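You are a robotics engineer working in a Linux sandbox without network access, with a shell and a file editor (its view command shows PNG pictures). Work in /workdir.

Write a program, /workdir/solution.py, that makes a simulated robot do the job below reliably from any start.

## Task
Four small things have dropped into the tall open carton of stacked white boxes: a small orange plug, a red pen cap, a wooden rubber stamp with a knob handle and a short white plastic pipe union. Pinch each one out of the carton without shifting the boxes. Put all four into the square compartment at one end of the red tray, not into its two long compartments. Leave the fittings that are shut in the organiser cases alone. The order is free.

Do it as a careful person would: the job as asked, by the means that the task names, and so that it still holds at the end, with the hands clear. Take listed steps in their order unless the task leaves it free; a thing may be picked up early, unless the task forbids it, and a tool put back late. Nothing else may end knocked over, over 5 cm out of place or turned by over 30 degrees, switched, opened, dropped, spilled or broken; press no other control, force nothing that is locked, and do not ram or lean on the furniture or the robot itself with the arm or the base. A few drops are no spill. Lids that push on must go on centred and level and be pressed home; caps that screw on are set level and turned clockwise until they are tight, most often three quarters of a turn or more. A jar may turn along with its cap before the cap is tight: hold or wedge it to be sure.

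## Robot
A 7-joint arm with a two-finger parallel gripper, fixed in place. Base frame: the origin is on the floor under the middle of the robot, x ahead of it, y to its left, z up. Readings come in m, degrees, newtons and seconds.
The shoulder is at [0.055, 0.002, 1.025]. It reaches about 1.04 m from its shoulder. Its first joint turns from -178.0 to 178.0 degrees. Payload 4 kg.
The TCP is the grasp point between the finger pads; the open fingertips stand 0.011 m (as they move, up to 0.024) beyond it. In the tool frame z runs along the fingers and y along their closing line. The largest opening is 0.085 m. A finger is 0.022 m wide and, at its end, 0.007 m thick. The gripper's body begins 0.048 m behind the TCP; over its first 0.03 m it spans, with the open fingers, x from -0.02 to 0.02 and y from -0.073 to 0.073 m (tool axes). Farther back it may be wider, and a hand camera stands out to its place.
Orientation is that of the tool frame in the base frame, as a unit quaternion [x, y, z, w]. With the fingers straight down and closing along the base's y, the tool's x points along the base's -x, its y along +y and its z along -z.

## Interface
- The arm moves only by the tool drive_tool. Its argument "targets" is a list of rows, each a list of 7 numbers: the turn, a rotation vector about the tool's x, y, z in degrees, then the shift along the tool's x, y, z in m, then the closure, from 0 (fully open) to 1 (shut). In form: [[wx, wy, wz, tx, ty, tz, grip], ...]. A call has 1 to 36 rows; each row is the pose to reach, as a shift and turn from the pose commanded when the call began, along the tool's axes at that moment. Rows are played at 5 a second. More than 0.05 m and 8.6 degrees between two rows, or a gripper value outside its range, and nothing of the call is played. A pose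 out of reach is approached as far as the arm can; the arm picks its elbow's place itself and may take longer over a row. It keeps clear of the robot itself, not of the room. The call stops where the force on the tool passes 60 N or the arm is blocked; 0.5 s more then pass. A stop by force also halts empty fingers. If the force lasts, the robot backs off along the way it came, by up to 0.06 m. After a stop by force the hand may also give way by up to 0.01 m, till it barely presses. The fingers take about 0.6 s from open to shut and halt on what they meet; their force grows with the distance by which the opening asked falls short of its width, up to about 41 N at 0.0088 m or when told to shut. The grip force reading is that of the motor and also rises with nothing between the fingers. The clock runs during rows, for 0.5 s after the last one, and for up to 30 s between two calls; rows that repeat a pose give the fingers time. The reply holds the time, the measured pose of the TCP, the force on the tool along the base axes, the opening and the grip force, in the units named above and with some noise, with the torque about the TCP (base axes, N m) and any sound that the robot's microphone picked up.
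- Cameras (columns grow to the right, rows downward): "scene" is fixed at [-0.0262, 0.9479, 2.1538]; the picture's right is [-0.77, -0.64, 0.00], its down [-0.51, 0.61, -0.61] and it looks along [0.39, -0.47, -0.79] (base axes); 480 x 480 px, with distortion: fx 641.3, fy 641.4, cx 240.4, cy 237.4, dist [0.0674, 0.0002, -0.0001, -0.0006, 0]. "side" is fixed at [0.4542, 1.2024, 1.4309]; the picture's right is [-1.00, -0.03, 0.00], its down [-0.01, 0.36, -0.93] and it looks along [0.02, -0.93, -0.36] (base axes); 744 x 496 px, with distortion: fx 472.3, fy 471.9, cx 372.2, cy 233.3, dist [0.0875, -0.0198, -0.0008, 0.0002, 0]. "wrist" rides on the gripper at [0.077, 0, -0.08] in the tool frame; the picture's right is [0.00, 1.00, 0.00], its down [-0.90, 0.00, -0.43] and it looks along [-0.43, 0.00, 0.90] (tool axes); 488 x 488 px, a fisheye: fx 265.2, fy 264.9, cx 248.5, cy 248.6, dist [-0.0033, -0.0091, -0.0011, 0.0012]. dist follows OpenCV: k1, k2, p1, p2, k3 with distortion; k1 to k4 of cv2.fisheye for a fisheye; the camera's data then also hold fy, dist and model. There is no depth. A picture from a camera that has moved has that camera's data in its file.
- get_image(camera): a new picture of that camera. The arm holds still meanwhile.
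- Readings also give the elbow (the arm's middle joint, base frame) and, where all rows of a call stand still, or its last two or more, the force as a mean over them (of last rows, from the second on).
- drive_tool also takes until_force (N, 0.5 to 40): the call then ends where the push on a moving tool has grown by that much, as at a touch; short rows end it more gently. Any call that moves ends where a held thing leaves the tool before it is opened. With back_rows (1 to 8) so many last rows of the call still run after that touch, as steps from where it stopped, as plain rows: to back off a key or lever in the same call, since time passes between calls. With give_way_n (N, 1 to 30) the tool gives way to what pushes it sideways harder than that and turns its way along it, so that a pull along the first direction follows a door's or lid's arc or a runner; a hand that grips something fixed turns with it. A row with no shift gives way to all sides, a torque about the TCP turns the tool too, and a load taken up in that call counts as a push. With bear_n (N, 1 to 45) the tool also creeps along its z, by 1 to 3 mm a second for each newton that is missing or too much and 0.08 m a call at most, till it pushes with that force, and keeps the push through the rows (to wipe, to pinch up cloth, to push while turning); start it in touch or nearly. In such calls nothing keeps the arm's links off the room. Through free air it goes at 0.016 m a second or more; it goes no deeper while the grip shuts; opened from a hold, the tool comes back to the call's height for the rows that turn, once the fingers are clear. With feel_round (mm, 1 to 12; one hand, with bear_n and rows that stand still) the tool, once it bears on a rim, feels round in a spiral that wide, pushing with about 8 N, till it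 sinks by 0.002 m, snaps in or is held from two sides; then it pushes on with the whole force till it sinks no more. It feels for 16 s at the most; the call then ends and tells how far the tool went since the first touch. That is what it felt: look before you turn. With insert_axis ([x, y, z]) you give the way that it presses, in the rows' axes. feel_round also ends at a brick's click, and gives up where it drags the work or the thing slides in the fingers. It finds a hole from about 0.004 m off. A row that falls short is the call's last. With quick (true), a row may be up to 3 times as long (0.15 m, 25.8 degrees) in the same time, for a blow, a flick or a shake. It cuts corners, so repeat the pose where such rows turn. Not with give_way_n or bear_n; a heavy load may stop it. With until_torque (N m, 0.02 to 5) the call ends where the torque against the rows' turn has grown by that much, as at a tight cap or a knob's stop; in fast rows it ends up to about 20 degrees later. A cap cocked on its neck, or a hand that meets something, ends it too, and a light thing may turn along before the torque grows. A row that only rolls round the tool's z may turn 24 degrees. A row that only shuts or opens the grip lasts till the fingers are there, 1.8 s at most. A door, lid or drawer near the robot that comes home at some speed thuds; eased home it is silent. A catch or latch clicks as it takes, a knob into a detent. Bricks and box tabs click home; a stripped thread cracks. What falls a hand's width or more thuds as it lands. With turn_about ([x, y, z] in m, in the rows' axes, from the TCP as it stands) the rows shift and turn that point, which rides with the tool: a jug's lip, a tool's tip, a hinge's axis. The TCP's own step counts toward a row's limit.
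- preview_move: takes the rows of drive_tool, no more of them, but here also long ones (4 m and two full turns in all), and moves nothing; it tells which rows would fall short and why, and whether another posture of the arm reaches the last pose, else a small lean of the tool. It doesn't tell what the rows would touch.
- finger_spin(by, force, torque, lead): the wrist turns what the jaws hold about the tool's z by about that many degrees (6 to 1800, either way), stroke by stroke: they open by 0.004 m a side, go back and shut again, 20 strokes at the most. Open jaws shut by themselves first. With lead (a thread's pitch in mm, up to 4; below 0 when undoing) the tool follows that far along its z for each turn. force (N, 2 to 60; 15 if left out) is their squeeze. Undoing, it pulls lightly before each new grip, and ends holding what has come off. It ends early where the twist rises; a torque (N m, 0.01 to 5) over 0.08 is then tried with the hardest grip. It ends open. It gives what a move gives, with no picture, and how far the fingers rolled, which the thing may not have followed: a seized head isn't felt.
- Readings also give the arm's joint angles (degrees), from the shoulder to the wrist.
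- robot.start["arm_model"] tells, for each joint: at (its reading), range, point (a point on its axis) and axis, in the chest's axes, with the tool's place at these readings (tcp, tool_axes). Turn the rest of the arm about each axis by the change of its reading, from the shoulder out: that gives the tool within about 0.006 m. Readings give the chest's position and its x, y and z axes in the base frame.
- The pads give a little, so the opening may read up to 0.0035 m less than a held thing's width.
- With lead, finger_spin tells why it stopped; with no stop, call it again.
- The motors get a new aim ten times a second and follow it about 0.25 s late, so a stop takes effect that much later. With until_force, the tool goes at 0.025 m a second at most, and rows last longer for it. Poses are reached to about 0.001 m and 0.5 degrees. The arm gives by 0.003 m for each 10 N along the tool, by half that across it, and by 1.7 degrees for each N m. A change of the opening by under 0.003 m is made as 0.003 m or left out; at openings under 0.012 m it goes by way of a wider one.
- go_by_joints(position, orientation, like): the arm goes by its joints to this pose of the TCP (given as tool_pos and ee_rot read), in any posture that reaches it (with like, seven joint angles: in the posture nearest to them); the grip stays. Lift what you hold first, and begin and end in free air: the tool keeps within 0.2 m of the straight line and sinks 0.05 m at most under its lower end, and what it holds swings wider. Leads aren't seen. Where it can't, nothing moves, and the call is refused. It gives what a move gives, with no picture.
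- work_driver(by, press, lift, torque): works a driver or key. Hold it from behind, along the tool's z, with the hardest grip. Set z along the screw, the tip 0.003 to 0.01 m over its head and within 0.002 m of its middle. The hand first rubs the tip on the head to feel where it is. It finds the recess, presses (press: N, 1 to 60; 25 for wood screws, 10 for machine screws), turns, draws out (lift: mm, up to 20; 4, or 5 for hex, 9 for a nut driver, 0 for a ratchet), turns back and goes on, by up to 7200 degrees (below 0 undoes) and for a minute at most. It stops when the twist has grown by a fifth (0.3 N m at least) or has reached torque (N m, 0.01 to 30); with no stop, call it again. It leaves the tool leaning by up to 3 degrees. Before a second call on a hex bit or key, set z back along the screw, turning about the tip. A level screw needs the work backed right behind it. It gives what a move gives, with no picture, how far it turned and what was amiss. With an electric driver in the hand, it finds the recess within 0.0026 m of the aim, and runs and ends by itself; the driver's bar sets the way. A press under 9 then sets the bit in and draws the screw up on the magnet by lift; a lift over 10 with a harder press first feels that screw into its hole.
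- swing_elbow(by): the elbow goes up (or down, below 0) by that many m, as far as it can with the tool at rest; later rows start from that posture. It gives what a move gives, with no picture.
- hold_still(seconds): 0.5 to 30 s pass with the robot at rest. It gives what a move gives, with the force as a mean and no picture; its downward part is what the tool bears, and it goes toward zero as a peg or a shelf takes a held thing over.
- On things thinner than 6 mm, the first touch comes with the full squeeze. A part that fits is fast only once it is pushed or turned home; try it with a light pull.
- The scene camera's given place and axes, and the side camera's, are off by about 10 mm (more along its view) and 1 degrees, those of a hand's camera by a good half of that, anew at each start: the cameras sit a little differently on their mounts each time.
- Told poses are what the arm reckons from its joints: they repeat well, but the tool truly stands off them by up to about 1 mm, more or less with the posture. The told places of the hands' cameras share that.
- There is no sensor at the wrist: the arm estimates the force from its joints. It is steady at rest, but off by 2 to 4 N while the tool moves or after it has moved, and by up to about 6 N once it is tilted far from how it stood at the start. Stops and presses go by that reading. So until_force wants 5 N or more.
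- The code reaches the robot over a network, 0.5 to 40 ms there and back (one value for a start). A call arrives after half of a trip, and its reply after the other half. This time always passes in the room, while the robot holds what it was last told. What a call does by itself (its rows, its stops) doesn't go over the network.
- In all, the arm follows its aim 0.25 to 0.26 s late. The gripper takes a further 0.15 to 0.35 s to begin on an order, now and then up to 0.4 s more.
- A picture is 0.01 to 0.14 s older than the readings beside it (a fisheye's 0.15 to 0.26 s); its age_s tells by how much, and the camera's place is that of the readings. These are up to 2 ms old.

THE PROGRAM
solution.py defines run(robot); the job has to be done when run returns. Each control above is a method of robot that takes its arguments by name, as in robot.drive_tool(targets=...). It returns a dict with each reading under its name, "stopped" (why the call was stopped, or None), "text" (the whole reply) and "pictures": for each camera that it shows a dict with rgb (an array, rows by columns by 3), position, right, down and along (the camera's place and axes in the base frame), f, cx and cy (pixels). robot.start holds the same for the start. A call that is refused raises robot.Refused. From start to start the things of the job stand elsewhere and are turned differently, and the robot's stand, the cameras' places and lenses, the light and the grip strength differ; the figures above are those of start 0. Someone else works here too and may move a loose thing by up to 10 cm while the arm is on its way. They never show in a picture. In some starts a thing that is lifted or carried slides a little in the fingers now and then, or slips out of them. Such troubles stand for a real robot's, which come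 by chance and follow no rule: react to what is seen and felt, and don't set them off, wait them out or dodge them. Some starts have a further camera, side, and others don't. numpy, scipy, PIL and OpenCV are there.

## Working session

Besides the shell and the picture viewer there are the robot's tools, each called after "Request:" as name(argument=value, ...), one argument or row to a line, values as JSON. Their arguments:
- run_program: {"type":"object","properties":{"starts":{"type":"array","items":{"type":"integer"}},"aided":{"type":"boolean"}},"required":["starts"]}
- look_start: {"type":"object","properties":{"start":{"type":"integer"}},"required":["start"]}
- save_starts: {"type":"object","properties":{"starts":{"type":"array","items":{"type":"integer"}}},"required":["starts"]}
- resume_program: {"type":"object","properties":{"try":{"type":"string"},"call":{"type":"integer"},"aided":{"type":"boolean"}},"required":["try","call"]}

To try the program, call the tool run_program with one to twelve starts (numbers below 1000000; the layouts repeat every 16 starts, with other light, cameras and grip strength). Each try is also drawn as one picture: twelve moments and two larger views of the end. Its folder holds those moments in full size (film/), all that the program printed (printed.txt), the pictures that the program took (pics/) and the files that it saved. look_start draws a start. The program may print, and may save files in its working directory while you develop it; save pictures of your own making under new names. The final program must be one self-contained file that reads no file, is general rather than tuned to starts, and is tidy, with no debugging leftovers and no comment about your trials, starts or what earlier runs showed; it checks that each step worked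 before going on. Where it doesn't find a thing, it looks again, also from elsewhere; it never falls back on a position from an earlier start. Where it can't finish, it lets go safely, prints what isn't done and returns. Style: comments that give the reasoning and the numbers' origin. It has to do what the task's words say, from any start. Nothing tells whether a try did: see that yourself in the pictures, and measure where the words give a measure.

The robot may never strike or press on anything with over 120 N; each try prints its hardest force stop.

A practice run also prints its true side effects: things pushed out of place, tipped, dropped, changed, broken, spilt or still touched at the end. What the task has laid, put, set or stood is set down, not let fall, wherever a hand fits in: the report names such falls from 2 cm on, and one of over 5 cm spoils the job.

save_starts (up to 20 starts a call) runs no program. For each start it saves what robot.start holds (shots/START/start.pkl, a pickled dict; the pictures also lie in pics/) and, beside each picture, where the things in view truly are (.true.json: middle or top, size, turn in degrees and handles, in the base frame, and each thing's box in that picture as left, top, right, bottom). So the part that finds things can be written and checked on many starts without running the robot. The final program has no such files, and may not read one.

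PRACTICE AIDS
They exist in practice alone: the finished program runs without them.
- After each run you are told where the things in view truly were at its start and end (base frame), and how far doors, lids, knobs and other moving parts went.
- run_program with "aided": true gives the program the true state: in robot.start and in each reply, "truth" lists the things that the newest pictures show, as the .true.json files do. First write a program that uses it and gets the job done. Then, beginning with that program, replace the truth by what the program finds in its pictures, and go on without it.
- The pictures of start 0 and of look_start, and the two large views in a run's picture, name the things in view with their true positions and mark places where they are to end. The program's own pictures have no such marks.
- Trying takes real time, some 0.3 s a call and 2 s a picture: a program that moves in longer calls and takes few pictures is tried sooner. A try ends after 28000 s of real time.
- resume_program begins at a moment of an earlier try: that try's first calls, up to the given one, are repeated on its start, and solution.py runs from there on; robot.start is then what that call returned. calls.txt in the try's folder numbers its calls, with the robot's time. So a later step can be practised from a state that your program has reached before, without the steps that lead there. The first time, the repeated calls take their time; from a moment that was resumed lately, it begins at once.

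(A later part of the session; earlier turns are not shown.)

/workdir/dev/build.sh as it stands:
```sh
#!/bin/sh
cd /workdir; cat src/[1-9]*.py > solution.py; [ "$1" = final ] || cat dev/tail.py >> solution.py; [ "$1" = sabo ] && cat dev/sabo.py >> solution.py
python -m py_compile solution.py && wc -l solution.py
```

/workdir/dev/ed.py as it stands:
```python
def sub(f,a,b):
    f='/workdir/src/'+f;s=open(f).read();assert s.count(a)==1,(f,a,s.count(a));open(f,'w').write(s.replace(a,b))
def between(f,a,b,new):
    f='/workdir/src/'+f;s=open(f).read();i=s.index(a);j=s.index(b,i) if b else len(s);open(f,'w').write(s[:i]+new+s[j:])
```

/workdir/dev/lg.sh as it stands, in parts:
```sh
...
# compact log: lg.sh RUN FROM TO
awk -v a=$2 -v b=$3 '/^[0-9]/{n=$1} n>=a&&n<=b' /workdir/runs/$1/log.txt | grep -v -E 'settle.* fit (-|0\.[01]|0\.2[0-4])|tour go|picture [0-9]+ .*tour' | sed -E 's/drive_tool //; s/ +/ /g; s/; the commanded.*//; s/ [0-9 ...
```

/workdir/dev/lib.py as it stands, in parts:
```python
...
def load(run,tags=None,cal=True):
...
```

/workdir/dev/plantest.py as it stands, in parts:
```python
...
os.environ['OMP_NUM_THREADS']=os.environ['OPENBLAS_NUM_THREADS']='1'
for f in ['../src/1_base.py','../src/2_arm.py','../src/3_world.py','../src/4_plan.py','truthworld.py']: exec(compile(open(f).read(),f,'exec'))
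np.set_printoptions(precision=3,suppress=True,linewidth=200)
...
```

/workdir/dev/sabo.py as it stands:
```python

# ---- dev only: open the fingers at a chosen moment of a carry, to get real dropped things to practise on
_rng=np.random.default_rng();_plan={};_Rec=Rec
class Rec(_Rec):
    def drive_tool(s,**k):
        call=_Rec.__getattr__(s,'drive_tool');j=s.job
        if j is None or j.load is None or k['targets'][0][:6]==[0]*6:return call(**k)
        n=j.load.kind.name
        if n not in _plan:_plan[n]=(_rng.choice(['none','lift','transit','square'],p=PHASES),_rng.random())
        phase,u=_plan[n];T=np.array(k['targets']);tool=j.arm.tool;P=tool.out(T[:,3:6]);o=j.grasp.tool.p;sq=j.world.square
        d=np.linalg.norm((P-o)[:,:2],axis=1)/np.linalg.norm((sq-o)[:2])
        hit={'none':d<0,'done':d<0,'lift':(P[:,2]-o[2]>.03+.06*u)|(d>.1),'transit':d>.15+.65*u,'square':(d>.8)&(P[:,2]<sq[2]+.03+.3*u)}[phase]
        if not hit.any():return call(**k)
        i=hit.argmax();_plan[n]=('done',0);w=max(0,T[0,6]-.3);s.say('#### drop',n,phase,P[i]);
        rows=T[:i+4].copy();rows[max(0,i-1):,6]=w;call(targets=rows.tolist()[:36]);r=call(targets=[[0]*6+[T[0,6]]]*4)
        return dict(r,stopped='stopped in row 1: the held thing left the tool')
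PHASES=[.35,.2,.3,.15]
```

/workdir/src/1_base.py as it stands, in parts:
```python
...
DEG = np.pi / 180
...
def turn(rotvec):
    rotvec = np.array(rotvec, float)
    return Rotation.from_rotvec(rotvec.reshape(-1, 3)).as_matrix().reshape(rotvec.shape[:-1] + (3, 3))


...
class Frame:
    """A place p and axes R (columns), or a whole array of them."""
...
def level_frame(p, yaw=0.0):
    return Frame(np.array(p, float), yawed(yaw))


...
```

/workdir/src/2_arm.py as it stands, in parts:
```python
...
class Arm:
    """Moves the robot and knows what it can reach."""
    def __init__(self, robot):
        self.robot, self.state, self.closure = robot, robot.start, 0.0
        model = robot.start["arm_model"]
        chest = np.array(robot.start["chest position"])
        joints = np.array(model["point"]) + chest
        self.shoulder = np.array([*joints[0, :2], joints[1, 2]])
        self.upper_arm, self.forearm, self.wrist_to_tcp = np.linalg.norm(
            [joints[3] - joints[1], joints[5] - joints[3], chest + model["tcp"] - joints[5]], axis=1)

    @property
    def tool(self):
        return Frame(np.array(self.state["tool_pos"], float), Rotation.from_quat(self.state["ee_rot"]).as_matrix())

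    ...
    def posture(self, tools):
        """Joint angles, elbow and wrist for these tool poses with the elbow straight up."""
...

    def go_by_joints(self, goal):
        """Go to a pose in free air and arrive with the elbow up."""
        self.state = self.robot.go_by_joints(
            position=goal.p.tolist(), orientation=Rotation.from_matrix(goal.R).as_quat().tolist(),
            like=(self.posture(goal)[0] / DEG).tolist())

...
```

```bash
cd /workdir && sed -n 1,135p runs/008_start14/log.txt | sed -E 's/drive_tool //; s/ +/ /g; s/F \[[^]]*\] w [0-9.]+ [0-9.]+//; s/joints allow.*/SHORT/' | grep -v "picture" | cut -c1-150
```

```text
1 survey 4 t 1.4 [0.374, 0.0064, 1.2397]  q [102, -6, 93, 70, 6, 109, 173] 
2 survey 16 t 5.1 [0.3998, 0.0076, 1.3499]  q [47, -17, 23, 72, 19, 91, 74] 
4 survey sweep go_by_joints 0 t 9.6 [0.2358, 0.3141, 1.3798]  q [59, -14, -1, 70, -1, 83, 1] 
5 survey sweep 4 t 10.9 [0.2358, 0.3139, 1.38]  q [59, -14, -1, 70, -1, 83, 1] 
7 survey sweep 8 t 13.5 [0.1155, 0.3458, 1.4049]  q [58, -22, -8, 77, -14, 74, 11] 
9 survey sweep 11 t 14.3 [0.1155, 0.3459, 1.4048]  q [58, -22, -8, 77, -14, 74, 11] SHORT
11 survey sweep 9 t 15.3 [0.1359, 0.3628, 1.3989]  q [61, -17, -7, 73, -10, 75, 22] SHORT
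13 survey sweep 16 t 19.0 [0.3365, 0.3163, 1.3848]  q [38, -7, -8, 64, -3, 81, -43] 
15 survey sweep 12 t 22.0 [0.3872, 0.1234, 1.3803]  q [31, -17, 5, 73, 5, 81, -34] 
17 survey sweep 11 t 24.8 [0.3242, 0.229, 1.404]  q [48, -22, 2, 77, 5, 72, -4] 
 calibrate [ 0.0025 0.006 -0.0065] 17 0.6s
 best_fit [0.3851 0.551 0.9684] 0.66 1.2s
 best_fit [0.6358 0.1705 1.1889] 0.40 0.0s
19 survey inspect tour go 12 t 35.1 [0.3824, 0.3029, 1.3677]  q [176, -12, 96, 53, 43, 102, 7] SHORT
21 survey inspect tour go 14 t 35.9 [0.3834, 0.3029, 1.367]  q [175, -13, 92, 53, 45, 103, 5] SHORT
23 survey inspect tour go 14 t 36.7 [0.3863, 0.3024, 1.3683]  q [175, -14, 90, 53, 48, 103, 3] SHORT
25 survey inspect tour go 12 t 38.5 [0.4959, 0.2587, 1.3574]  q [176, -23, 97, 43, 50, 103, 13] SHORT
26 survey inspect tour go swing_elbow 0 t 39.3 [0.4955, 0.2588, 1.3577]  q [176, -23, 97, 43, 50, 103, 13] 
28 survey inspect tour go 12 t 40.6 [0.5318, 0.2207, 1.3545]  q [176, -26, 98, 36, 53, 107, 2] SHORT
29 survey inspect tour go swing_elbow 0 t 41.5 [0.5317, 0.2209, 1.3543]  q [176, -26, 98, 36, 53, 107, 2] 
31 survey inspect tour go 10 t 44.0 [0.5239, 0.0582, 1.3497]  q [119, -34, 63, 57, 34, 92, 9] 
32 survey inspect tour go swing_elbow 0 t 46.6 [0.5239, 0.0585, 1.3498]  q [111, -12, 107, 58, -14, 88, 38] 
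34 survey inspect tour go 14 t 50.0 [0.5801, 0.0022, 1.3484]  q [155, -27, 134, 23, 13, 110, -40] 
36 survey inspect tour go 9 t 52.4 [0.6357, 0.0592, 1.3483]  q [161, -32, 127, 20, 18, 104, -6] 
38 survey inspect tour go 13 t 55.6 [0.4677, -0.054, 1.3502]  q [96, 3, 132, 62, -33, 98, -17] 
40 survey inspect tour go 9 t 58.0 [0.4119, 0.0588, 1.349]  q [104, 31, 158, 81, -49, 96, 9] 
41 survey inspect tour go swing_elbow 0 t 58.8 [0.412, 0.0586, 1.349]  q [104, 31, 158, 81, -49, 96, 9] 
43 survey inspect tour go 14 t 62.2 [0.4118, 0.1146, 1.3492]  q [104, 27, 154, 81, -58, 103, 80] 
44 survey inspect tour go swing_elbow 0 t 63.0 [0.4117, 0.1146, 1.3492]  q [104, 27, 154, 81, -58, 103, 80] 
46 survey inspect tour go 8 t 65.2 [0.4683, 0.2264, 1.3483]  q [90, 38, 134, 60, -54, 102, 37] 
47 survey inspect tour go swing_elbow 0 t 67.2 [0.4682, 0.2261, 1.3486]  q [107, 23, 112, 60, -22, 88, 20] 
49 survey inspect tour go 11 t 70.1 [0.3186, 0.2438, 1.3052]  q [109, 34, 145, 74, -54, 118, 20] SHORT
50 survey inspect tour go swing_elbow 0 t 70.9 [0.3189, 0.2435, 1.3053]  q [109, 34, 145, 74, -54, 118, 20] 
52 survey inspect tour go 15 t 71.7 [0.3189, 0.2435, 1.3053]  q [109, 34, 145, 74, -54, 118, 20] SHORT
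53 survey inspect tour go swing_elbow 0 t 72.5 [0.3189, 0.2435, 1.3053]  q [109, 34, 145, 74, -54, 118, 20] 
55 survey inspect tour go 23 t 73.3 [0.3189, 0.2435, 1.3053]  q [109, 34, 145, 74, -54, 118, 20] SHORT
56 survey inspect tour go swing_elbow 0 t 74.1 [0.3189, 0.2435, 1.3053]  q [109, 34, 145, 74, -54, 118, 20] 
58 survey inspect tour go 15 t 74.9 [0.3189, 0.2435, 1.3053]  q [109, 34, 145, 74, -54, 118, 20] SHORT
59 survey inspect tour go swing_elbow 0 t 75.7 [0.3189, 0.2435, 1.3053]  q [109, 34, 145, 74, -54, 118, 20] 
61 survey inspect tour go 1 t 76.5 [0.3189, 0.2435, 1.3053]  q [109, 34, 145, 74, -54, 118, 20] SHORT
62 survey inspect tour go 10 t 77.2 [0.3189, 0.2435, 1.3053]  q [109, 34, 145, 74, -54, 118, 20] SHORT
## row 1 steps farther than a row can; nothing moved; looking from elsewhere
63 survey sweep 16 t 78.0 [0.3189, 0.2435, 1.3053]  q [109, 34, 145, 74, -54, 118, 20] SHORT
64 survey sweep swing_elbow 0 t 78.8 [0.3189, 0.2435, 1.3053]  q [109, 34, 145, 74, -54, 118, 20] 
66 survey sweep 20 t 79.6 [0.3189, 0.2435, 1.3053]  q [109, 34, 145, 74, -54, 118, 20] SHORT
67 survey sweep swing_elbow 0 t 80.4 [0.3189, 0.2435, 1.3053]  q [109, 34, 145, 74, -54, 118, 20] 
69 survey sweep 26 t 81.2 [0.3189, 0.2435, 1.3053]  q [109, 34, 145, 74, -54, 118, 20] SHORT
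70 survey sweep swing_elbow 0 t 82.0 [0.3189, 0.2435, 1.3053]  q [109, 34, 145, 74, -54, 118, 20] 
72 survey sweep 23 t 82.8 [0.3189, 0.2435, 1.3053]  q [109, 34, 145, 74, -54, 118, 20] SHORT
73 survey sweep swing_elbow 0 t 83.6 [0.3189, 0.2435, 1.3053]  q [109, 34, 145, 74, -54, 118, 20] 
75 survey sweep 14 t 84.4 [0.3189, 0.2435, 1.3053]  q [109, 34, 145, 74, -54, 118, 20] SHORT
76 survey sweep swing_elbow 0 t 85.2 [0.3189, 0.2435, 1.3053]  q [109, 34, 145, 74, -54, 118, 20] 
78 survey sweep 6 t 86.0 [0.3189, 0.2435, 1.3053]  q [109, 34, 145, 74, -54, 118, 20] SHORT
79 survey sweep swing_elbow 0 t 86.8 [0.3189, 0.2435, 1.3053]  q [109, 34, 145, 74, -54, 118, 20] 
81 survey sweep 13 t 87.6 [0.3189, 0.2435, 1.3053]  q [109, 34, 145, 74, -54, 118, 20] SHORT
82 survey sweep swing_elbow 0 t 88.4 [0.3189, 0.2435, 1.3053]  q [109, 34, 145, 74, -54, 118, 20] 
 calibrate [0. 0. 0.] 0 0.9s
 best_fit [0.3923 0.5526 0.9611] 0.68 0.9s
 best_fit [0.6442 0.1682 1.1816] 0.59 0.2s
84 survey inspect tour go 13 t 97.2 [0.4193, 0.3365, 1.3415]  q [86, 33, 100, 33, -36, 113, 58] 
85 survey inspect tour go swing_elbow 0 t 99.8 [0.4195, 0.3364, 1.3419]  q [77, 23, 46, 32, 3, 108, 43] 
87 survey inspect tour go 13 t 103.0 [0.4761, 0.225, 1.3414]  q [91, 5, 54, 61, 18, 84, -6] 
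89 survey inspect tour go 9 t 105.3 [0.5321, 0.1677, 1.3418]  q [71, 16, 64, 49, -3, 91, -28] 
91 survey inspect tour go 9 t 107.7 [0.5883, 0.1684, 1.3414]  q [29, 29, 46, 18, -32, 111, 7] 
93 survey inspect tour go 9 t 110.1 [0.5883, 0.2243, 1.3419]  q [33, 29, 41, 19, -30, 107, 41] 
95 survey inspect tour go 13 t 113.3 [0.5877, 0.3366, 1.3417]  q [63, 38, 64, 19, -11, 98, -26] 
96 survey inspect tour go swing_elbow 0 t 114.9 [0.5877, 0.3361, 1.3419]  q [59, 36, 38, 18, 10, 98, -31] 
98 survey inspect tour go 13 t 118.2 [0.4199, 0.1125, 1.3411]  q [75, -25, 31, 82, 22, 75, 14] 
99 survey inspect tour go swing_elbow 0 t 120.1 [0.42, 0.1124, 1.3413]  q [43, -19, 20, 82, 1, 72, 31] 
101 survey inspect tour go 14 t 123.5 [0.4194, 0.0562, 1.342]  q [16, -18, 2, 82, 5, 72, -39] 
103 survey inspect tour go 14 t 126.9 [0.5321, 0.0558, 1.3412]  q [15, 8, 38, 57, -41, 95, 52] 
105 survey inspect tour go 14 t 130.3 [0.5883, 0.0014, 1.3414]  q [4, 26, 45, 23, -47, 114, -28] 
107 survey inspect tour go 9 t 132.6 [0.6445, 0.056, 1.342]  q [4, 31, 43, 19, -54, 108, 5] 
109 survey inspect tour go 13 t 135.8 [0.4762, -0.0559, 1.3414]  q [23, -1, 49, 63, -26, 92, -23] 
111 survey inspect tour go 18 t 140.0 [0.307, 0.2471, 1.2913]  q [45, -11, 2, 77, -3, 87, -33] 
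113 survey inspect tour go 14 t 143.4 [0.2616, 0.2915, 1.2911]  q [60, -11, 18, 79, -18, 86, 46] 
115 survey inspect tour go 9 t 147.5 [0.1293, 0.3348, 1.2923]  q [114, -14, 21, 78, 13, 88, 23] 
117 survey inspect tour go 12 t 150.5 [0.3059, 0.424, 1.291]  q [78, 21, 56, 45, -40, 109, 51] 
119 survey inspect tour go 14 t 153.9 [0.4378, 0.423, 1.2913]  q [60, 34, 63, 19, -49, 115, -26] 
 calibrate [ 0.0008 0.0001 -0.001 ] 703 2.6s
 best_fit [0.3864 0.5534 0.9616] 0.64 0.8s
 best_fit [0.6463 0.169 1.1821] 0.30 1.0s
 find_flaps [16. 32. 12. 14.] 0.0s
 find_fill -0.03677831975209452 0.1s
 settle orange plug 12v [0.6063 0.3181 1.1567] up 1.00 moved 1.5 fit 0.60 0.1s
 find_thing orange plug 0.60 0.4s
 settle red pen cap 12v [0.5107 0.2726 1.169 ] up 1.00 moved 2.7 fit 0.59 0.1s
```

```bash
cd /workdir && for r in runs/007_start{17,19,23,24,25} runs/008_start{12,13,15,18,20}; do echo == $r; grep "joints allow" $r/log.txt | sed -E 's/drive_tool //; s/ +/ /g; s/F \[[^]]*\] w [0-9.]+ [0-9.]+//; s/joints allow.*//' | cut -c1-150 | head -6; done
```

```text
== runs/007_start17
9 survey find_bench 11 t 19.6 [0.1404, 0.3383, 1.4012]  q [62, -21, -5, 75, -9, 75, 12] 
== runs/007_start19
9 survey find_bench 11 t 15.7 [0.1096, 0.3417, 1.3954]  q [67, -20, -6, 75, -8, 77, 18] 
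== runs/007_start23
== runs/007_start24
9 survey find_bench 11 t 13.7 [0.1141, 0.3424, 1.4006]  q [66, -21, -6, 76, -9, 75, 13] 
11 survey find_bench 8 t 15.5 [0.1741, 0.3764, 1.3897]  q [80, -12, 5, 68, 2, 79, 30] 
56 survey tour go 11 t 94.6 [0.1033, 0.3289, 1.304]  q [-12, 20, -134, 72, 32, 99, 8] 
== runs/007_start25
== runs/008_start12
== runs/008_start13
2 survey 17 t 4.5 [0.3916, 0.0193, 1.3178]  q [112, 21, 143, 71, -21, 99, -92] 
9 survey sweep 11 t 16.2 [0.1139, 0.3412, 1.3968]  q [65, -20, -6, 75, -9, 76, 17] 
11 survey sweep 9 t 18.3 [0.1937, 0.3714, 1.3881]  q [76, -11, 4, 67, 1, 80, 34] 
== runs/008_start15
2 survey 18 t 4.3 [0.387, 0.0448, 1.3084]  q [115, 20, 139, 70, -18, 100, -104] 
7 survey sweep 8 t 14.0 [0.1402, 0.3394, 1.4015]  q [67, -20, -3, 75, -7, 75, 6] 
9 survey sweep 12 t 14.8 [0.1407, 0.3394, 1.4015]  q [67, -20, -2, 75, -7, 75, 6] 
11 survey sweep 12 t 16.1 [0.1621, 0.3638, 1.3941]  q [74, -15, 1, 71, -2, 77, 21] 
== runs/008_start18
== runs/008_start20
7 survey sweep 8 t 11.9 [0.1117, 0.3452, 1.4044]  q [67, -21, -4, 77, -10, 73, 8] 
9 survey sweep 11 t 12.7 [0.1118, 0.345, 1.4046]  q [67, -22, -4, 77, -10, 73, 8] 
11 survey sweep 9 t 13.9 [0.1354, 0.3683, 1.3969]  q [70, -16, -3, 72, -5, 76, 22] 
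46 survey inspect tour go 9 t 74.6 [0.2089, 0.3879, 1.3005]  q [-11, 9, -109, 72, 35, 88, -56] 
```

```bash
cd /workdir && cat > dev/short.py <<'E'
import pickle,glob,sys
for r in sorted(glob.glob('runs/00[78]*/log.pkl')):
    try:d=pickle.load(open(r,'rb'))
    except Exception as e: print(r,e);continue
    seen=set()
    for e in d['log']:
        s=e['state']
        for k in s:
            if 'out of reach' in k and s['time_s'] not in seen and len(seen)<4:
                seen.add(s['time_s']);print(r[5:16],e['call'],[round(x) for x in s['joint angles']],s['elbow'],str(s[k])[:230])
E
python dev/short.py 2>&1 | cut -c1-330
```

```text
007_start17 10 [62, -21, -5, 75, -9, 75, 12] [-0.0052, -0.134, 1.418] row 2 (row 2: the arm would meet the robot's body; short by 0.013 m and 5.0 degrees)
007_start19 10 [67, -20, -6, 75, -8, 77, 18] [0.0069, -0.1359, 1.4191] row 4 (row 4: the arm would meet the robot's body; short by 0.018 m and 7.0 degrees)
007_start24 10 [66, -21, -6, 76, -9, 75, 13] [0.0031, -0.1409, 1.417] row 2 (row 2: the arm would meet the robot's body; short by 0.012 m and 5.0 degrees)
007_start24 12 [80, -12, 5, 68, 2, 79, 30] [0.05, -0.086, 1.437] row 4 (row 4: the arm would meet the robot's body; short by 0.021 m and 7.0 degrees)
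008_start13 3 [112, 21, 143, 71, -21, 99, -92] [0.0199, 0.147, 1.417] row 13 (row 13: the arm would meet the robot's body; short by 0.006 m and 5.0 degrees)
008_start13 10 [65, -20, -6, 75, -9, 76, 17] [0.0032, -0.1369, 1.4189] row 3 (row 3: the arm would meet the robot's body; short by 0.009 m and 3.0 degrees)
008_start13 12 [76, -11, 4, 67, 1, 80, 34] [0.045, -0.0791, 1.4381] row 5 (row 5: the arm would meet the robot's body; short by 0.017 m and 4.0 degrees)
008_start14 10 [58, -22, -8, 77, -14, 74, 11] [-0.0181, -0.1371, 1.415] row 1 (row 1: the arm would meet the robot's body; short by 0.016 m and 6.0 degrees)
008_start14 12 [61, -17, -7, 73, -10, 75, 22] [0.0033, -0.113, 1.426] row 2 (row 2: the arm would meet the robot's body; short by 0.005 m and 2.0 degrees)
008_start14 20 [176, -12, 96, 53, 43, 102, 7] [0.1381, 0.007, 1.438] row 6 (row 6: joint 1 at its end (1 is at the shoulder); short by 0.007 m and 3.0 degrees)
008_start14 22 [175, -13, 92, 53, 45, 103, 5] [0.147, 0.0049, 1.4372] row 1 (row 1: joint 1 at its end (1 is at the shoulder); short by 0.009 m and 5.0 degrees)
008_start15 3 [115, 20, 139, 70, -18, 100, -104] [0.0141, 0.1409, 1.419] row 12 (row 12: the arm would meet the robot's body; short by 0.005 m and 5.0 degrees)
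008_start15 8 [67, -20, -3, 75, -7, 75, 6] [0.0071, -0.1379, 1.419] row 5 (row 5: the arm would meet the robot's body; short by 0.019 m and 3.0 degrees)
008_start15 10 [67, -20, -2, 75, -7, 75, 6] [0.007, -0.1371, 1.4189] row 1 (row 1: the arm would meet the robot's body; short by 0.017 m and 6.0 degrees)
008_start15 12 [74, -15, 1, 71, -2, 77, 21] [0.035, -0.105, 1.4318] row 4 (row 4: the arm would meet the robot's body; short by 0.004 m and 2.0 degrees)
008_start20 8 [67, -21, -4, 77, -10, 73, 8] [0.006, -0.1439, 1.4157] row 5 (row 5: the arm would meet the robot's body; short by 0.004 m and 1.0 degrees)
008_start20 10 [67, -22, -4, 77, -10, 73, 8] [0.0063, -0.145, 1.416] row 1 (row 1: the arm would meet the robot's body; short by 0.016 m and 6.0 degrees)
008_start20 12 [70, -16, -3, 72, -5, 76, 22] [0.027, -0.1092, 1.4301] row 3 (row 3: the arm would meet the robot's body; short by 0.013 m and 6.0 degrees)
008_start20 47 [-11, 9, -109, 72, 35, 88, -56] [0.117, -0.025, 1.441] row 6 (row 6: the arm would meet the robot's body; short by 0.012 m and 2.0 degrees)
```

View /workdir/start0/pics/000_side.png

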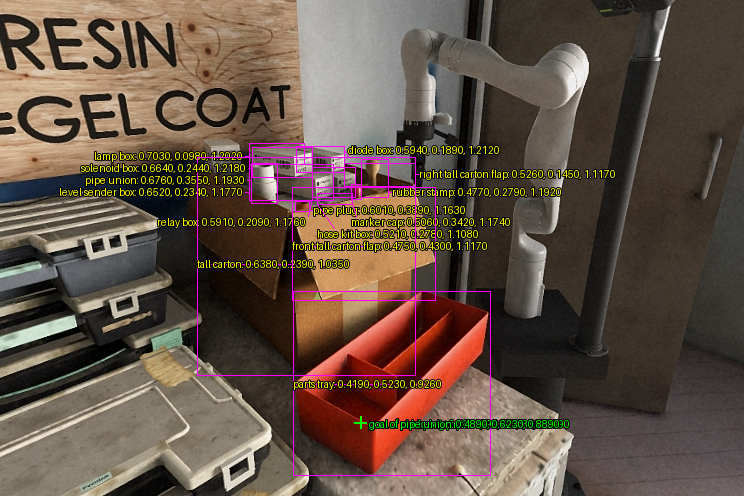

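```bash
cd /workdir && cat > dev/fk.py <<'E'
import pickle,glob,sys,re,numpy as np
sys.path.insert(0,'/workdir')
from scipy.spatial.transform import Rotation as Ro
np.set_printoptions(precision=3,suppress=True,linewidth=200)
st=pickle.load(open('/workdir/shots/0/start.pkl','rb'));M=st['arm_model'];C=np.array(st['chest position'])
def fk(q):
    R=np.eye(3);p=np.zeros(3);J=[]
    for a,pt,ax,qq in zip(M['at'],M['point'],M['axis'],q):
        pt=np.array(pt);J.append(p+R@pt+C);r=Ro.from_rotvec(np.array(ax)*np.radians(qq-a)).as_matrix();p=p+R@(pt-r@pt);R=R@r
    return np.array(J),p+R@np.array(M['tcp'])+C,R
if __name__=='__main__':
    print({k:(np.array(v).round(3).tolist()) for k,v in M.items()})
    S=[];N=[]
    for r in sorted(glob.glob('runs/00[5678]*/log.txt')):
        for l in open(r):
            m=re.search(r' q (\[[^]]*\])',l)
            if m:(S if 'joints allow' in l else N).append(eval(m[1]))
    for q in sorted(set(map(tuple,S))):
        J,t,_=fk(q);print(q,'elbow',J[3],'wrist',J[5])
    W=np.array([fk(q)[0][[3,5]].ravel() for q in set(map(tuple,N))]);W=W[np.argsort(W[:,3]-W[:,5]*.5)]
    print(W[:25])
E
python dev/fk.py
```

```text
Traceback (most recent call last):
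  File "/workdir/dev/fk.py", line 12, in <module>
    print({k:(np.array(v).round(3).tolist()) for k,v in M.items()})
              ~~~~~~~~~~~~~~~~~^^^
numpy._core._exceptions._UFuncOutputCastingError: Cannot cast ufunc 'multiply' output from dtype('float64') to dtype('bool') with casting rule 'same_kind'
```

View /workdir/start0/pics/000_scene.png

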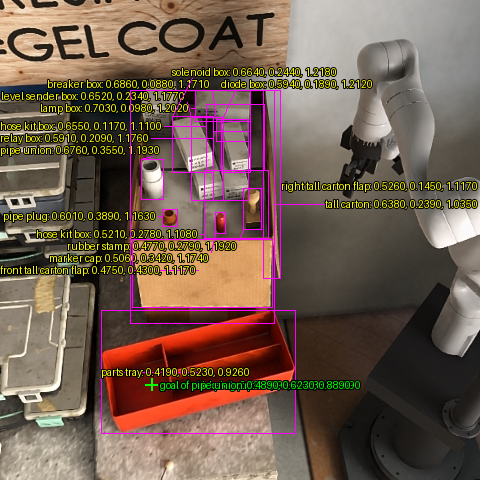

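```bash
cd /workdir && sed -i 's/print({k:(np.array(v).round(3).tolist()) for k,v in M.items()})/print(M)/' dev/fk.py && python dev/fk.py
```

```text
{'at': [-108.53, -31.9, -67.67, 90.04, -29.95, 101.5, -142.26], 'range': [[-175.0, 175.0], [-126.0, 126.0], [-175.0, 175.0], [2.0, 145.0], [-175.0, 175.0], [-117.0, 117.0], [-175.0, 175.0]], 'point': [[0.06, 0.0, -0.1284], [0.0549, 0.0017, 0.0], [0.0842, 0.1092, 0.1786], [0.1234, 0.2186, 0.3541], [0.2887, 0.0974, 0.3927], [0.3708, 0.034, 0.4139], [0.3711, 0.0341, 0.2465]], 'axis': [[0.0, 0.0, 1.0], [0.9482, -0.3178, 0.0], [-0.168, -0.5011, -0.8489], [0.6099, 0.6238, -0.4889], [-0.7744, 0.6002, -0.2003], [0.6125, 0.7904, 0.0003], [-0.0009, 0.0004, 1.0]], 'slides': [False, False, False, False, False, False, False], 'tcp': [0.3712, 0.034, 0.1044], 'tool_axes': [[-1.0, 0.0006, -0.0009], [0.0006, 1.0, -0.0004], [0.0009, -0.0004, -1.0]]}
(-74, -19, -51, 68, -18, 101, -109) elbow [0.013 0.134 1.421] wrist [0.271 0.073 1.591]
(-12, 20, -134, 72, 32, 99, 8) elbow [ 0.193 -0.045  1.422] wrist [0.074 0.196 1.586]
(-11, 9, -109, 72, 35, 88, -56) elbow [ 0.116 -0.025  1.441] wrist [0.084 0.267 1.553]
(-7, 10, -108, 72, 37, 89, -58) elbow [ 0.125 -0.022  1.44 ] wrist [0.08  0.268 1.553]
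(2, 13, -108, 67, 38, 102, -24) elbow [ 0.149 -0.01   1.436] wrist [0.074 0.26  1.577]
(58, -22, -8, 77, -14, 74, 11) elbow [-0.019 -0.137  1.415] wrist [0.073 0.104 1.594]
(61, -17, -7, 73, -10, 75, 22) elbow [ 0.005 -0.111  1.427] wrist [0.092 0.136 1.602]
(62, -21, -6, 76, -9, 74, 9) elbow [-0.006 -0.136  1.417] wrist [0.08  0.107 1.597]
(62, -21, -5, 75, -9, 75, 12) elbow [-0.006 -0.136  1.418] wrist [0.083 0.103 1.602]
(65, -20, -6, 75, -9, 76, 17) elbow [ 0.004 -0.133  1.42 ] wrist [0.077 0.114 1.6  ]
(66, -21, -6, 76, -9, 75, 13) elbow [ 0.003 -0.14   1.417] wrist [0.072 0.108 1.597]
(67, -22, -4, 77, -10, 73, 8) elbow [ 0.003 -0.147  1.415] wrist [0.078 0.099 1.595]
(67, -21, -5, 76, -9, 74, 7) elbow [ 0.006 -0.141  1.418] wrist [0.075 0.107 1.597]
(67, -21, -4, 76, -9, 74, 8) elbow [ 0.006 -0.141  1.418] wrist [0.08  0.106 1.597]
(67, -21, -4, 77, -10, 73, 8) elbow [ 0.006 -0.141  1.418] wrist [0.082 0.109 1.593]
(67, -20, -6, 75, -9, 77, 17) elbow [ 0.008 -0.135  1.42 ] wrist [0.073 0.115 1.6  ]
(67, -20, -6, 75, -8, 77, 18) elbow [ 0.008 -0.135  1.42 ] wrist [0.073 0.115 1.6  ]
(67, -20, -5, 75, -7, 76, 15) elbow [ 0.008 -0.135  1.42 ] wrist [0.078 0.113 1.6  ]
(67, -20, -3, 75, -7, 75, 6) elbow [ 0.008 -0.135  1.42 ] wrist [0.088 0.11  1.6  ]
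(67, -20, -2, 75, -7, 75, 6) elbow [ 0.009 -0.135  1.42 ] wrist [0.093 0.109 1.6  ]
(69, -13, 0, 70, -2, 78, 28) elbow [ 0.031 -0.09   1.435] wrist [0.119 0.158 1.606]
(69, -11, 0, 68, -2, 80, 35) elbow [ 0.036 -0.077  1.438] wrist [0.125 0.172 1.609]
(70, -16, -3, 72, -5, 76, 21) elbow [ 0.025 -0.111  1.429] wrist [0.093 0.141 1.605]
(70, -16, -3, 72, -5, 76, 22) elbow [ 0.025 -0.111  1.429] wrist [0.093 0.141 1.605]
(73, -13, 2, 69, -1, 80, 31) elbow [ 0.037 -0.092  1.435] wrist [0.117 0.156 1.611]
(74, -15, 1, 71, -2, 77, 21) elbow [ 0.035 -0.106  1.431] wrist [0.106 0.145 1.607]
(76, -11, 4, 67, 1, 80, 34) elbow [ 0.046 -0.079  1.438] wrist [0.122 0.171 1.614]
(80, -12, 5, 68, 2, 79, 30) elbow [ 0.05  -0.086  1.437] wrist [0.114 0.166 1.612]
(109, 34, 145, 74, -54, 118, 20) elbow [-0.002  0.231  1.372] wrist [0.217 0.144 1.58 ]
(112, 21, 143, 71, -21, 99, -92) elbow [0.018 0.15  1.416] wrist [0.256 0.05  1.596]
(115, 20, 139, 70, -18, 100, -104) elbow [0.012 0.141 1.419] wrist [0.264 0.072 1.595]
(175, -14, 90, 53, 48, 103, 3) elbow [0.156 0.004 1.435] wrist [0.218 0.25  1.62 ]
(175, -13, 92, 53, 45, 103, 5) elbow [0.149 0.004 1.436] wrist [0.216 0.251 1.62 ]
(176, -26, 98, 36, 53, 107, 2) elbow [0.239 0.    1.406] wrist [0.381 0.175 1.626]
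(176, -23, 97, 43, 50, 103, 13) elbow [0.219 0.002 1.415] wrist [0.342 0.207 1.618]
(176, -12, 96, 53, 43, 102, 7) elbow [0.142 0.007 1.438] wrist [0.218 0.253 1.619]
[[ 0.054 -0.026  1.445 -0.126 -0.251  1.572]
 [ 0.049 -0.201  1.394 -0.024 -0.411  1.617]
 [ 0.053 -0.22   1.384  0.    -0.439  1.602]
 [ 0.037  0.025  1.444  0.048 -0.256  1.584]
 [-0.019 -0.137  1.415  0.073  0.104  1.594]
 [ 0.088 -0.178  1.405  0.09  -0.405  1.623]
 [-0.007 -0.143  1.415  0.08   0.1    1.594]
 [ 0.185 -0.047  1.424  0.076  0.201  1.584]
 [-0.006 -0.136  1.418  0.085  0.105  1.597]
 [ 0.025  0.11   1.43   0.072 -0.166  1.572]
 [-0.004 -0.137  1.418  0.088  0.104  1.597]
 [-0.006 -0.136  1.418  0.086  0.108  1.593]
 [-0.009 -0.135  1.418  0.091  0.103  1.597]
 [ 0.111  0.056  1.439  0.09   0.33   1.591]
 [-0.024  0.099  1.425  0.097 -0.13   1.605]
 [-0.011 -0.134  1.418  0.093  0.102  1.597]
 [-0.009 -0.135  1.418  0.093  0.106  1.593]
 [-0.009 -0.135  1.418  0.093  0.106  1.593]
 [ 0.119 -0.017  1.441  0.077  0.273  1.555]
 [ 0.106 -0.088  1.434  0.093  0.196  1.567]
 [-0.025 -0.099  1.425  0.112  0.119  1.604]
 [-0.05   0.027  1.43   0.112 -0.187  1.594]
 [ 0.012 -0.098  1.431  0.126  0.133  1.612]
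 [ 0.012 -0.098  1.431  0.126  0.133  1.612]
 [ 0.068  0.153  1.417  0.125  0.399  1.605]]
```

```bash
cd /workdir && cat > dev/e1.py <<'E'
from ed import *
sub('2_arm.py','''        model = robot.start["arm_model"]
        chest = np.array(robot.start["chest position"])
        joints = np.array(model["point"]) + chest
        self.shoulder = np.array([*joints[0, :2], joints[1, 2]])
        self.upper_arm, self.forearm, self.wrist_to_tcp = np.linalg.norm(
            [joints[3] - joints[1], joints[5] - joints[3], chest + model["tcp"] - joints[5]], axis=1)
''','''        self.model, self.first_tool = robot.start["arm_model"], self.tool
        self.joints = joints = np.array(self.model["point"]) + robot.start["chest position"]
        self.shoulder = np.array([*joints[0, :2], joints[1, 2]])
        self.upper_arm, self.forearm, self.wrist_to_tcp = np.linalg.norm(
            [joints[3] - joints[1], joints[5] - joints[3], self.tool.p - joints[5]], axis=1)
''')
sub('2_arm.py','''    def go_by_joints(self, goal):''','''    def way_by_joints(self, goal):
        """The tool's poses if all joints turn evenly till it is at a goal with the elbow up."""
        angles = np.linspace(self.state["joint angles"], self.posture(goal)[0] / DEG, 24) - self.model["at"]
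        moved = level_frame([0, 0, 0])
        for angle, point, axis in zip(angles.T * DEG, self.joints, self.model["axis"]):
            axes = turn(np.outer(angle, axis))
            moved = moved @ Frame(point - axes @ point, axes)
        return moved @ self.first_tool

    def go_by_joints(self, goal):''')
E
cd dev && python e1.py && ./build.sh final && cd .. && cat > dev/t1.py <<'E'
import pickle,glob,sys,re,numpy as np
sys.path.insert(0,'/workdir');import solution as S
from types import SimpleNamespace as N
np.set_printoptions(precision=3,suppress=True,linewidth=200)
rows=[]
for r in sorted(glob.glob('runs/008*/log.pkl')):
    d=pickle.load(open(r,'rb'));arm=S.Arm(N(start=d['start']));seen=set()
    for e in d['log'][1:]:
        s=e['state'];arm.state=s
        if s['time_s'] in seen: continue
        seen.add(s['time_s']);q=np.array(s['joint angles']);nom,el,wr=arm.posture(arm.tool);nom=nom/S.DEG
        w=arm.way_by_joints(arm.tool);dev=w.p-arm.tool.p
        rows.append((abs(q[0]-nom[0]),r[5:16],e['tag'][-14:],q.round(),nom.round(),'dev %.3f sink %.3f end %.3f/%.3f elbow off %.3f'%(np.linalg.norm(dev,axis=1).max(),-dev[:,2].min(),np.linalg.norm(dev[0]),np.linalg.norm(dev[-1]),np.linalg.norm(el-s['elbow']))))
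rows.sort(key=lambda r:-r[0]);print(len(rows),[sum(r[0]>t for r in rows) for t in (30,45,60,75,90)])
for r in rows[:70:3]:print(*r[1:])
E
python dev/t1.py
```

```text
1985 solution.py
534 [np.int64(59), np.int64(40), np.int64(30), np.int64(16), np.int64(16)]
008_start12 tour [-172.  -44. -163.   26.  -12.  106.  -29.] [  7.  44.   0.  26.   2. 105. -35.] dev 0.466 sink 0.001 end 0.001/0.001 elbow off 0.026
008_start14 y inspect tour [155. -27. 134.  23.  13. 110. -40.] [ -9.  25.   0.  21. -17. 111. -35.] dev 0.253 sink 0.000 end 0.000/0.001 elbow off 0.036
008_start14 y inspect tour [176. -23.  97.  43.  50. 103.  13.] [36. 13.  0. 41.  9. 95. 29.] dev 0.161 sink 0.000 end 0.000/0.001 elbow off 0.101
008_start14 y inspect tour [176. -12.  96.  53.  43. 102.   7.] [59.  5.  0. 51. 23. 96. 16.] dev 0.062 sink 0.000 end 0.000/0.001 elbow off 0.065
008_start14 y inspect tour [104.  27. 154.  81. -58. 103.  80.] [  3. -16.   0.  80. -18.  76.  47.] dev 0.152 sink 0.118 end 0.001/0.001 elbow off 0.219
008_start15 y inspect tour [  -4.    9. -104.   71.   36.   88.  -57.] [ 86.  -3.   0.  73.  23.  83. -48.] dev 0.031 sink 0.026 end 0.000/0.001 elbow off 0.061
008_start14 y inspect tour [109.  34. 145.  74. -54. 118.  20.] [ 44.  -9.   0.  73.   0.  89. -30.] dev 0.125 sink 0.103 end 0.001/0.001 elbow off 0.288
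008_start14 survey sweep [109.  34. 145.  74. -54. 118.  20.] [ 44.  -9.   0.  73.   0.  89. -30.] dev 0.125 sink 0.103 end 0.001/0.001 elbow off 0.288
008_start14 survey sweep [109.  34. 145.  74. -54. 118.  20.] [ 44.  -9.   0.  73.   0.  89. -30.] dev 0.125 sink 0.103 end 0.001/0.001 elbow off 0.288
008_start14 survey sweep [109.  34. 145.  74. -54. 118.  20.] [ 44.  -9.   0.  73.   0.  89. -30.] dev 0.125 sink 0.103 end 0.001/0.001 elbow off 0.288
008_start18 y inspect tour [ -3.   3.  67.  62. -41.  96.  54.] [-63.   3.   0.  61. -35.  93.  50.] dev 0.005 sink 0.004 end 0.000/0.001 elbow off 0.022
008_start15 y inspect tour [ 22.  10. -72.  62.  17.  87.  24.] [78.  3.  0. 63.  1. 86. 34.] dev 0.017 sink 0.015 end 0.001/0.002 elbow off 0.062
008_start14 y inspect tour [ 23.  -1.  49.  63. -26.  92. -23.] [-27.   0.   0.  62. -27.  93. -23.] dev 0.002 sink -0.000 end 0.001/0.001 elbow off 0.009
008_start14 y inspect tour [91.  5. 54. 61. 18. 84. -6.] [ 45.   4.   0.  60.  26.  86. -11.] dev 0.004 sink 0.003 end 0.000/0.001 elbow off 0.023
008_start12 ook_round tour [-13.  10. -50.  86.  20.  66.  19.] [29.  5.  0. 87. 10. 64. 27.] dev 0.007 sink 0.007 end 0.000/0.001 elbow off 0.050
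008_start14 y inspect tour [ 43. -19.  20.  82.   1.  72.  31.] [  3. -16.   0.  81. -19.  74.  48.] dev 0.006 sink -0.000 end 0.001/0.001 elbow off 0.092
008_start18 ook_round tour [ 23. -10.  27.  72.   8.  82.  28.] [-15.  -8.   0.  71.  -3.  81.  36.] dev 0.004 sink 0.000 end 0.001/0.001 elbow off 0.050
008_start18 ook_round tour [ -2.  11.  55.  49. -25. 101. -22.] [-39.   9.   0.  48.  -9.  98. -32.] dev 0.008 sink 0.008 end 0.000/0.001 elbow off 0.047
008_start14 y inspect tour [114. -14.  21.  78.  13.  88.  23.] [ 80. -12.   0.  78.   2.  87.  33.] dev 0.004 sink 0.000 end 0.000/0.001 elbow off 0.062
008_start12 ook_round tour [-33.  -4. -28.  99.  -7.  55. -28.] [ -1.  -4.   0.  99.  -3.  55. -33.] dev 0.001 sink 0.000 end 0.001/0.001 elbow off 0.013
008_start12 y inspect tour [-20.   3. -32.  63.  38.  87. -18.] [ 10.   2.   0.  64.  35.  86. -17.] dev 0.002 sink 0.001 end 0.000/0.001 elbow off 0.016
008_start18 survey sweep [  6. -19.  13.  74.  15.  82. -42.] [-23. -17.   0.  73.   0.  80. -30.] dev 0.003 sink 0.000 end 0.001/0.001 elbow off 0.070
008_start18 ook_round tour [ 35.  13.  38.  83. -13.  55. -24.] [  6.  12.   0.  82.   0.  54. -35.] dev 0.006 sink 0.006 end 0.001/0.001 elbow off 0.042
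008_start14 y inspect tour [ 78.  21.  56.  45. -40. 109.  51.] [ 50.  17.   0.  44. -15. 103.  39.] dev 0.011 sink 0.011 end 0.000/0.001 elbow off 0.067
```

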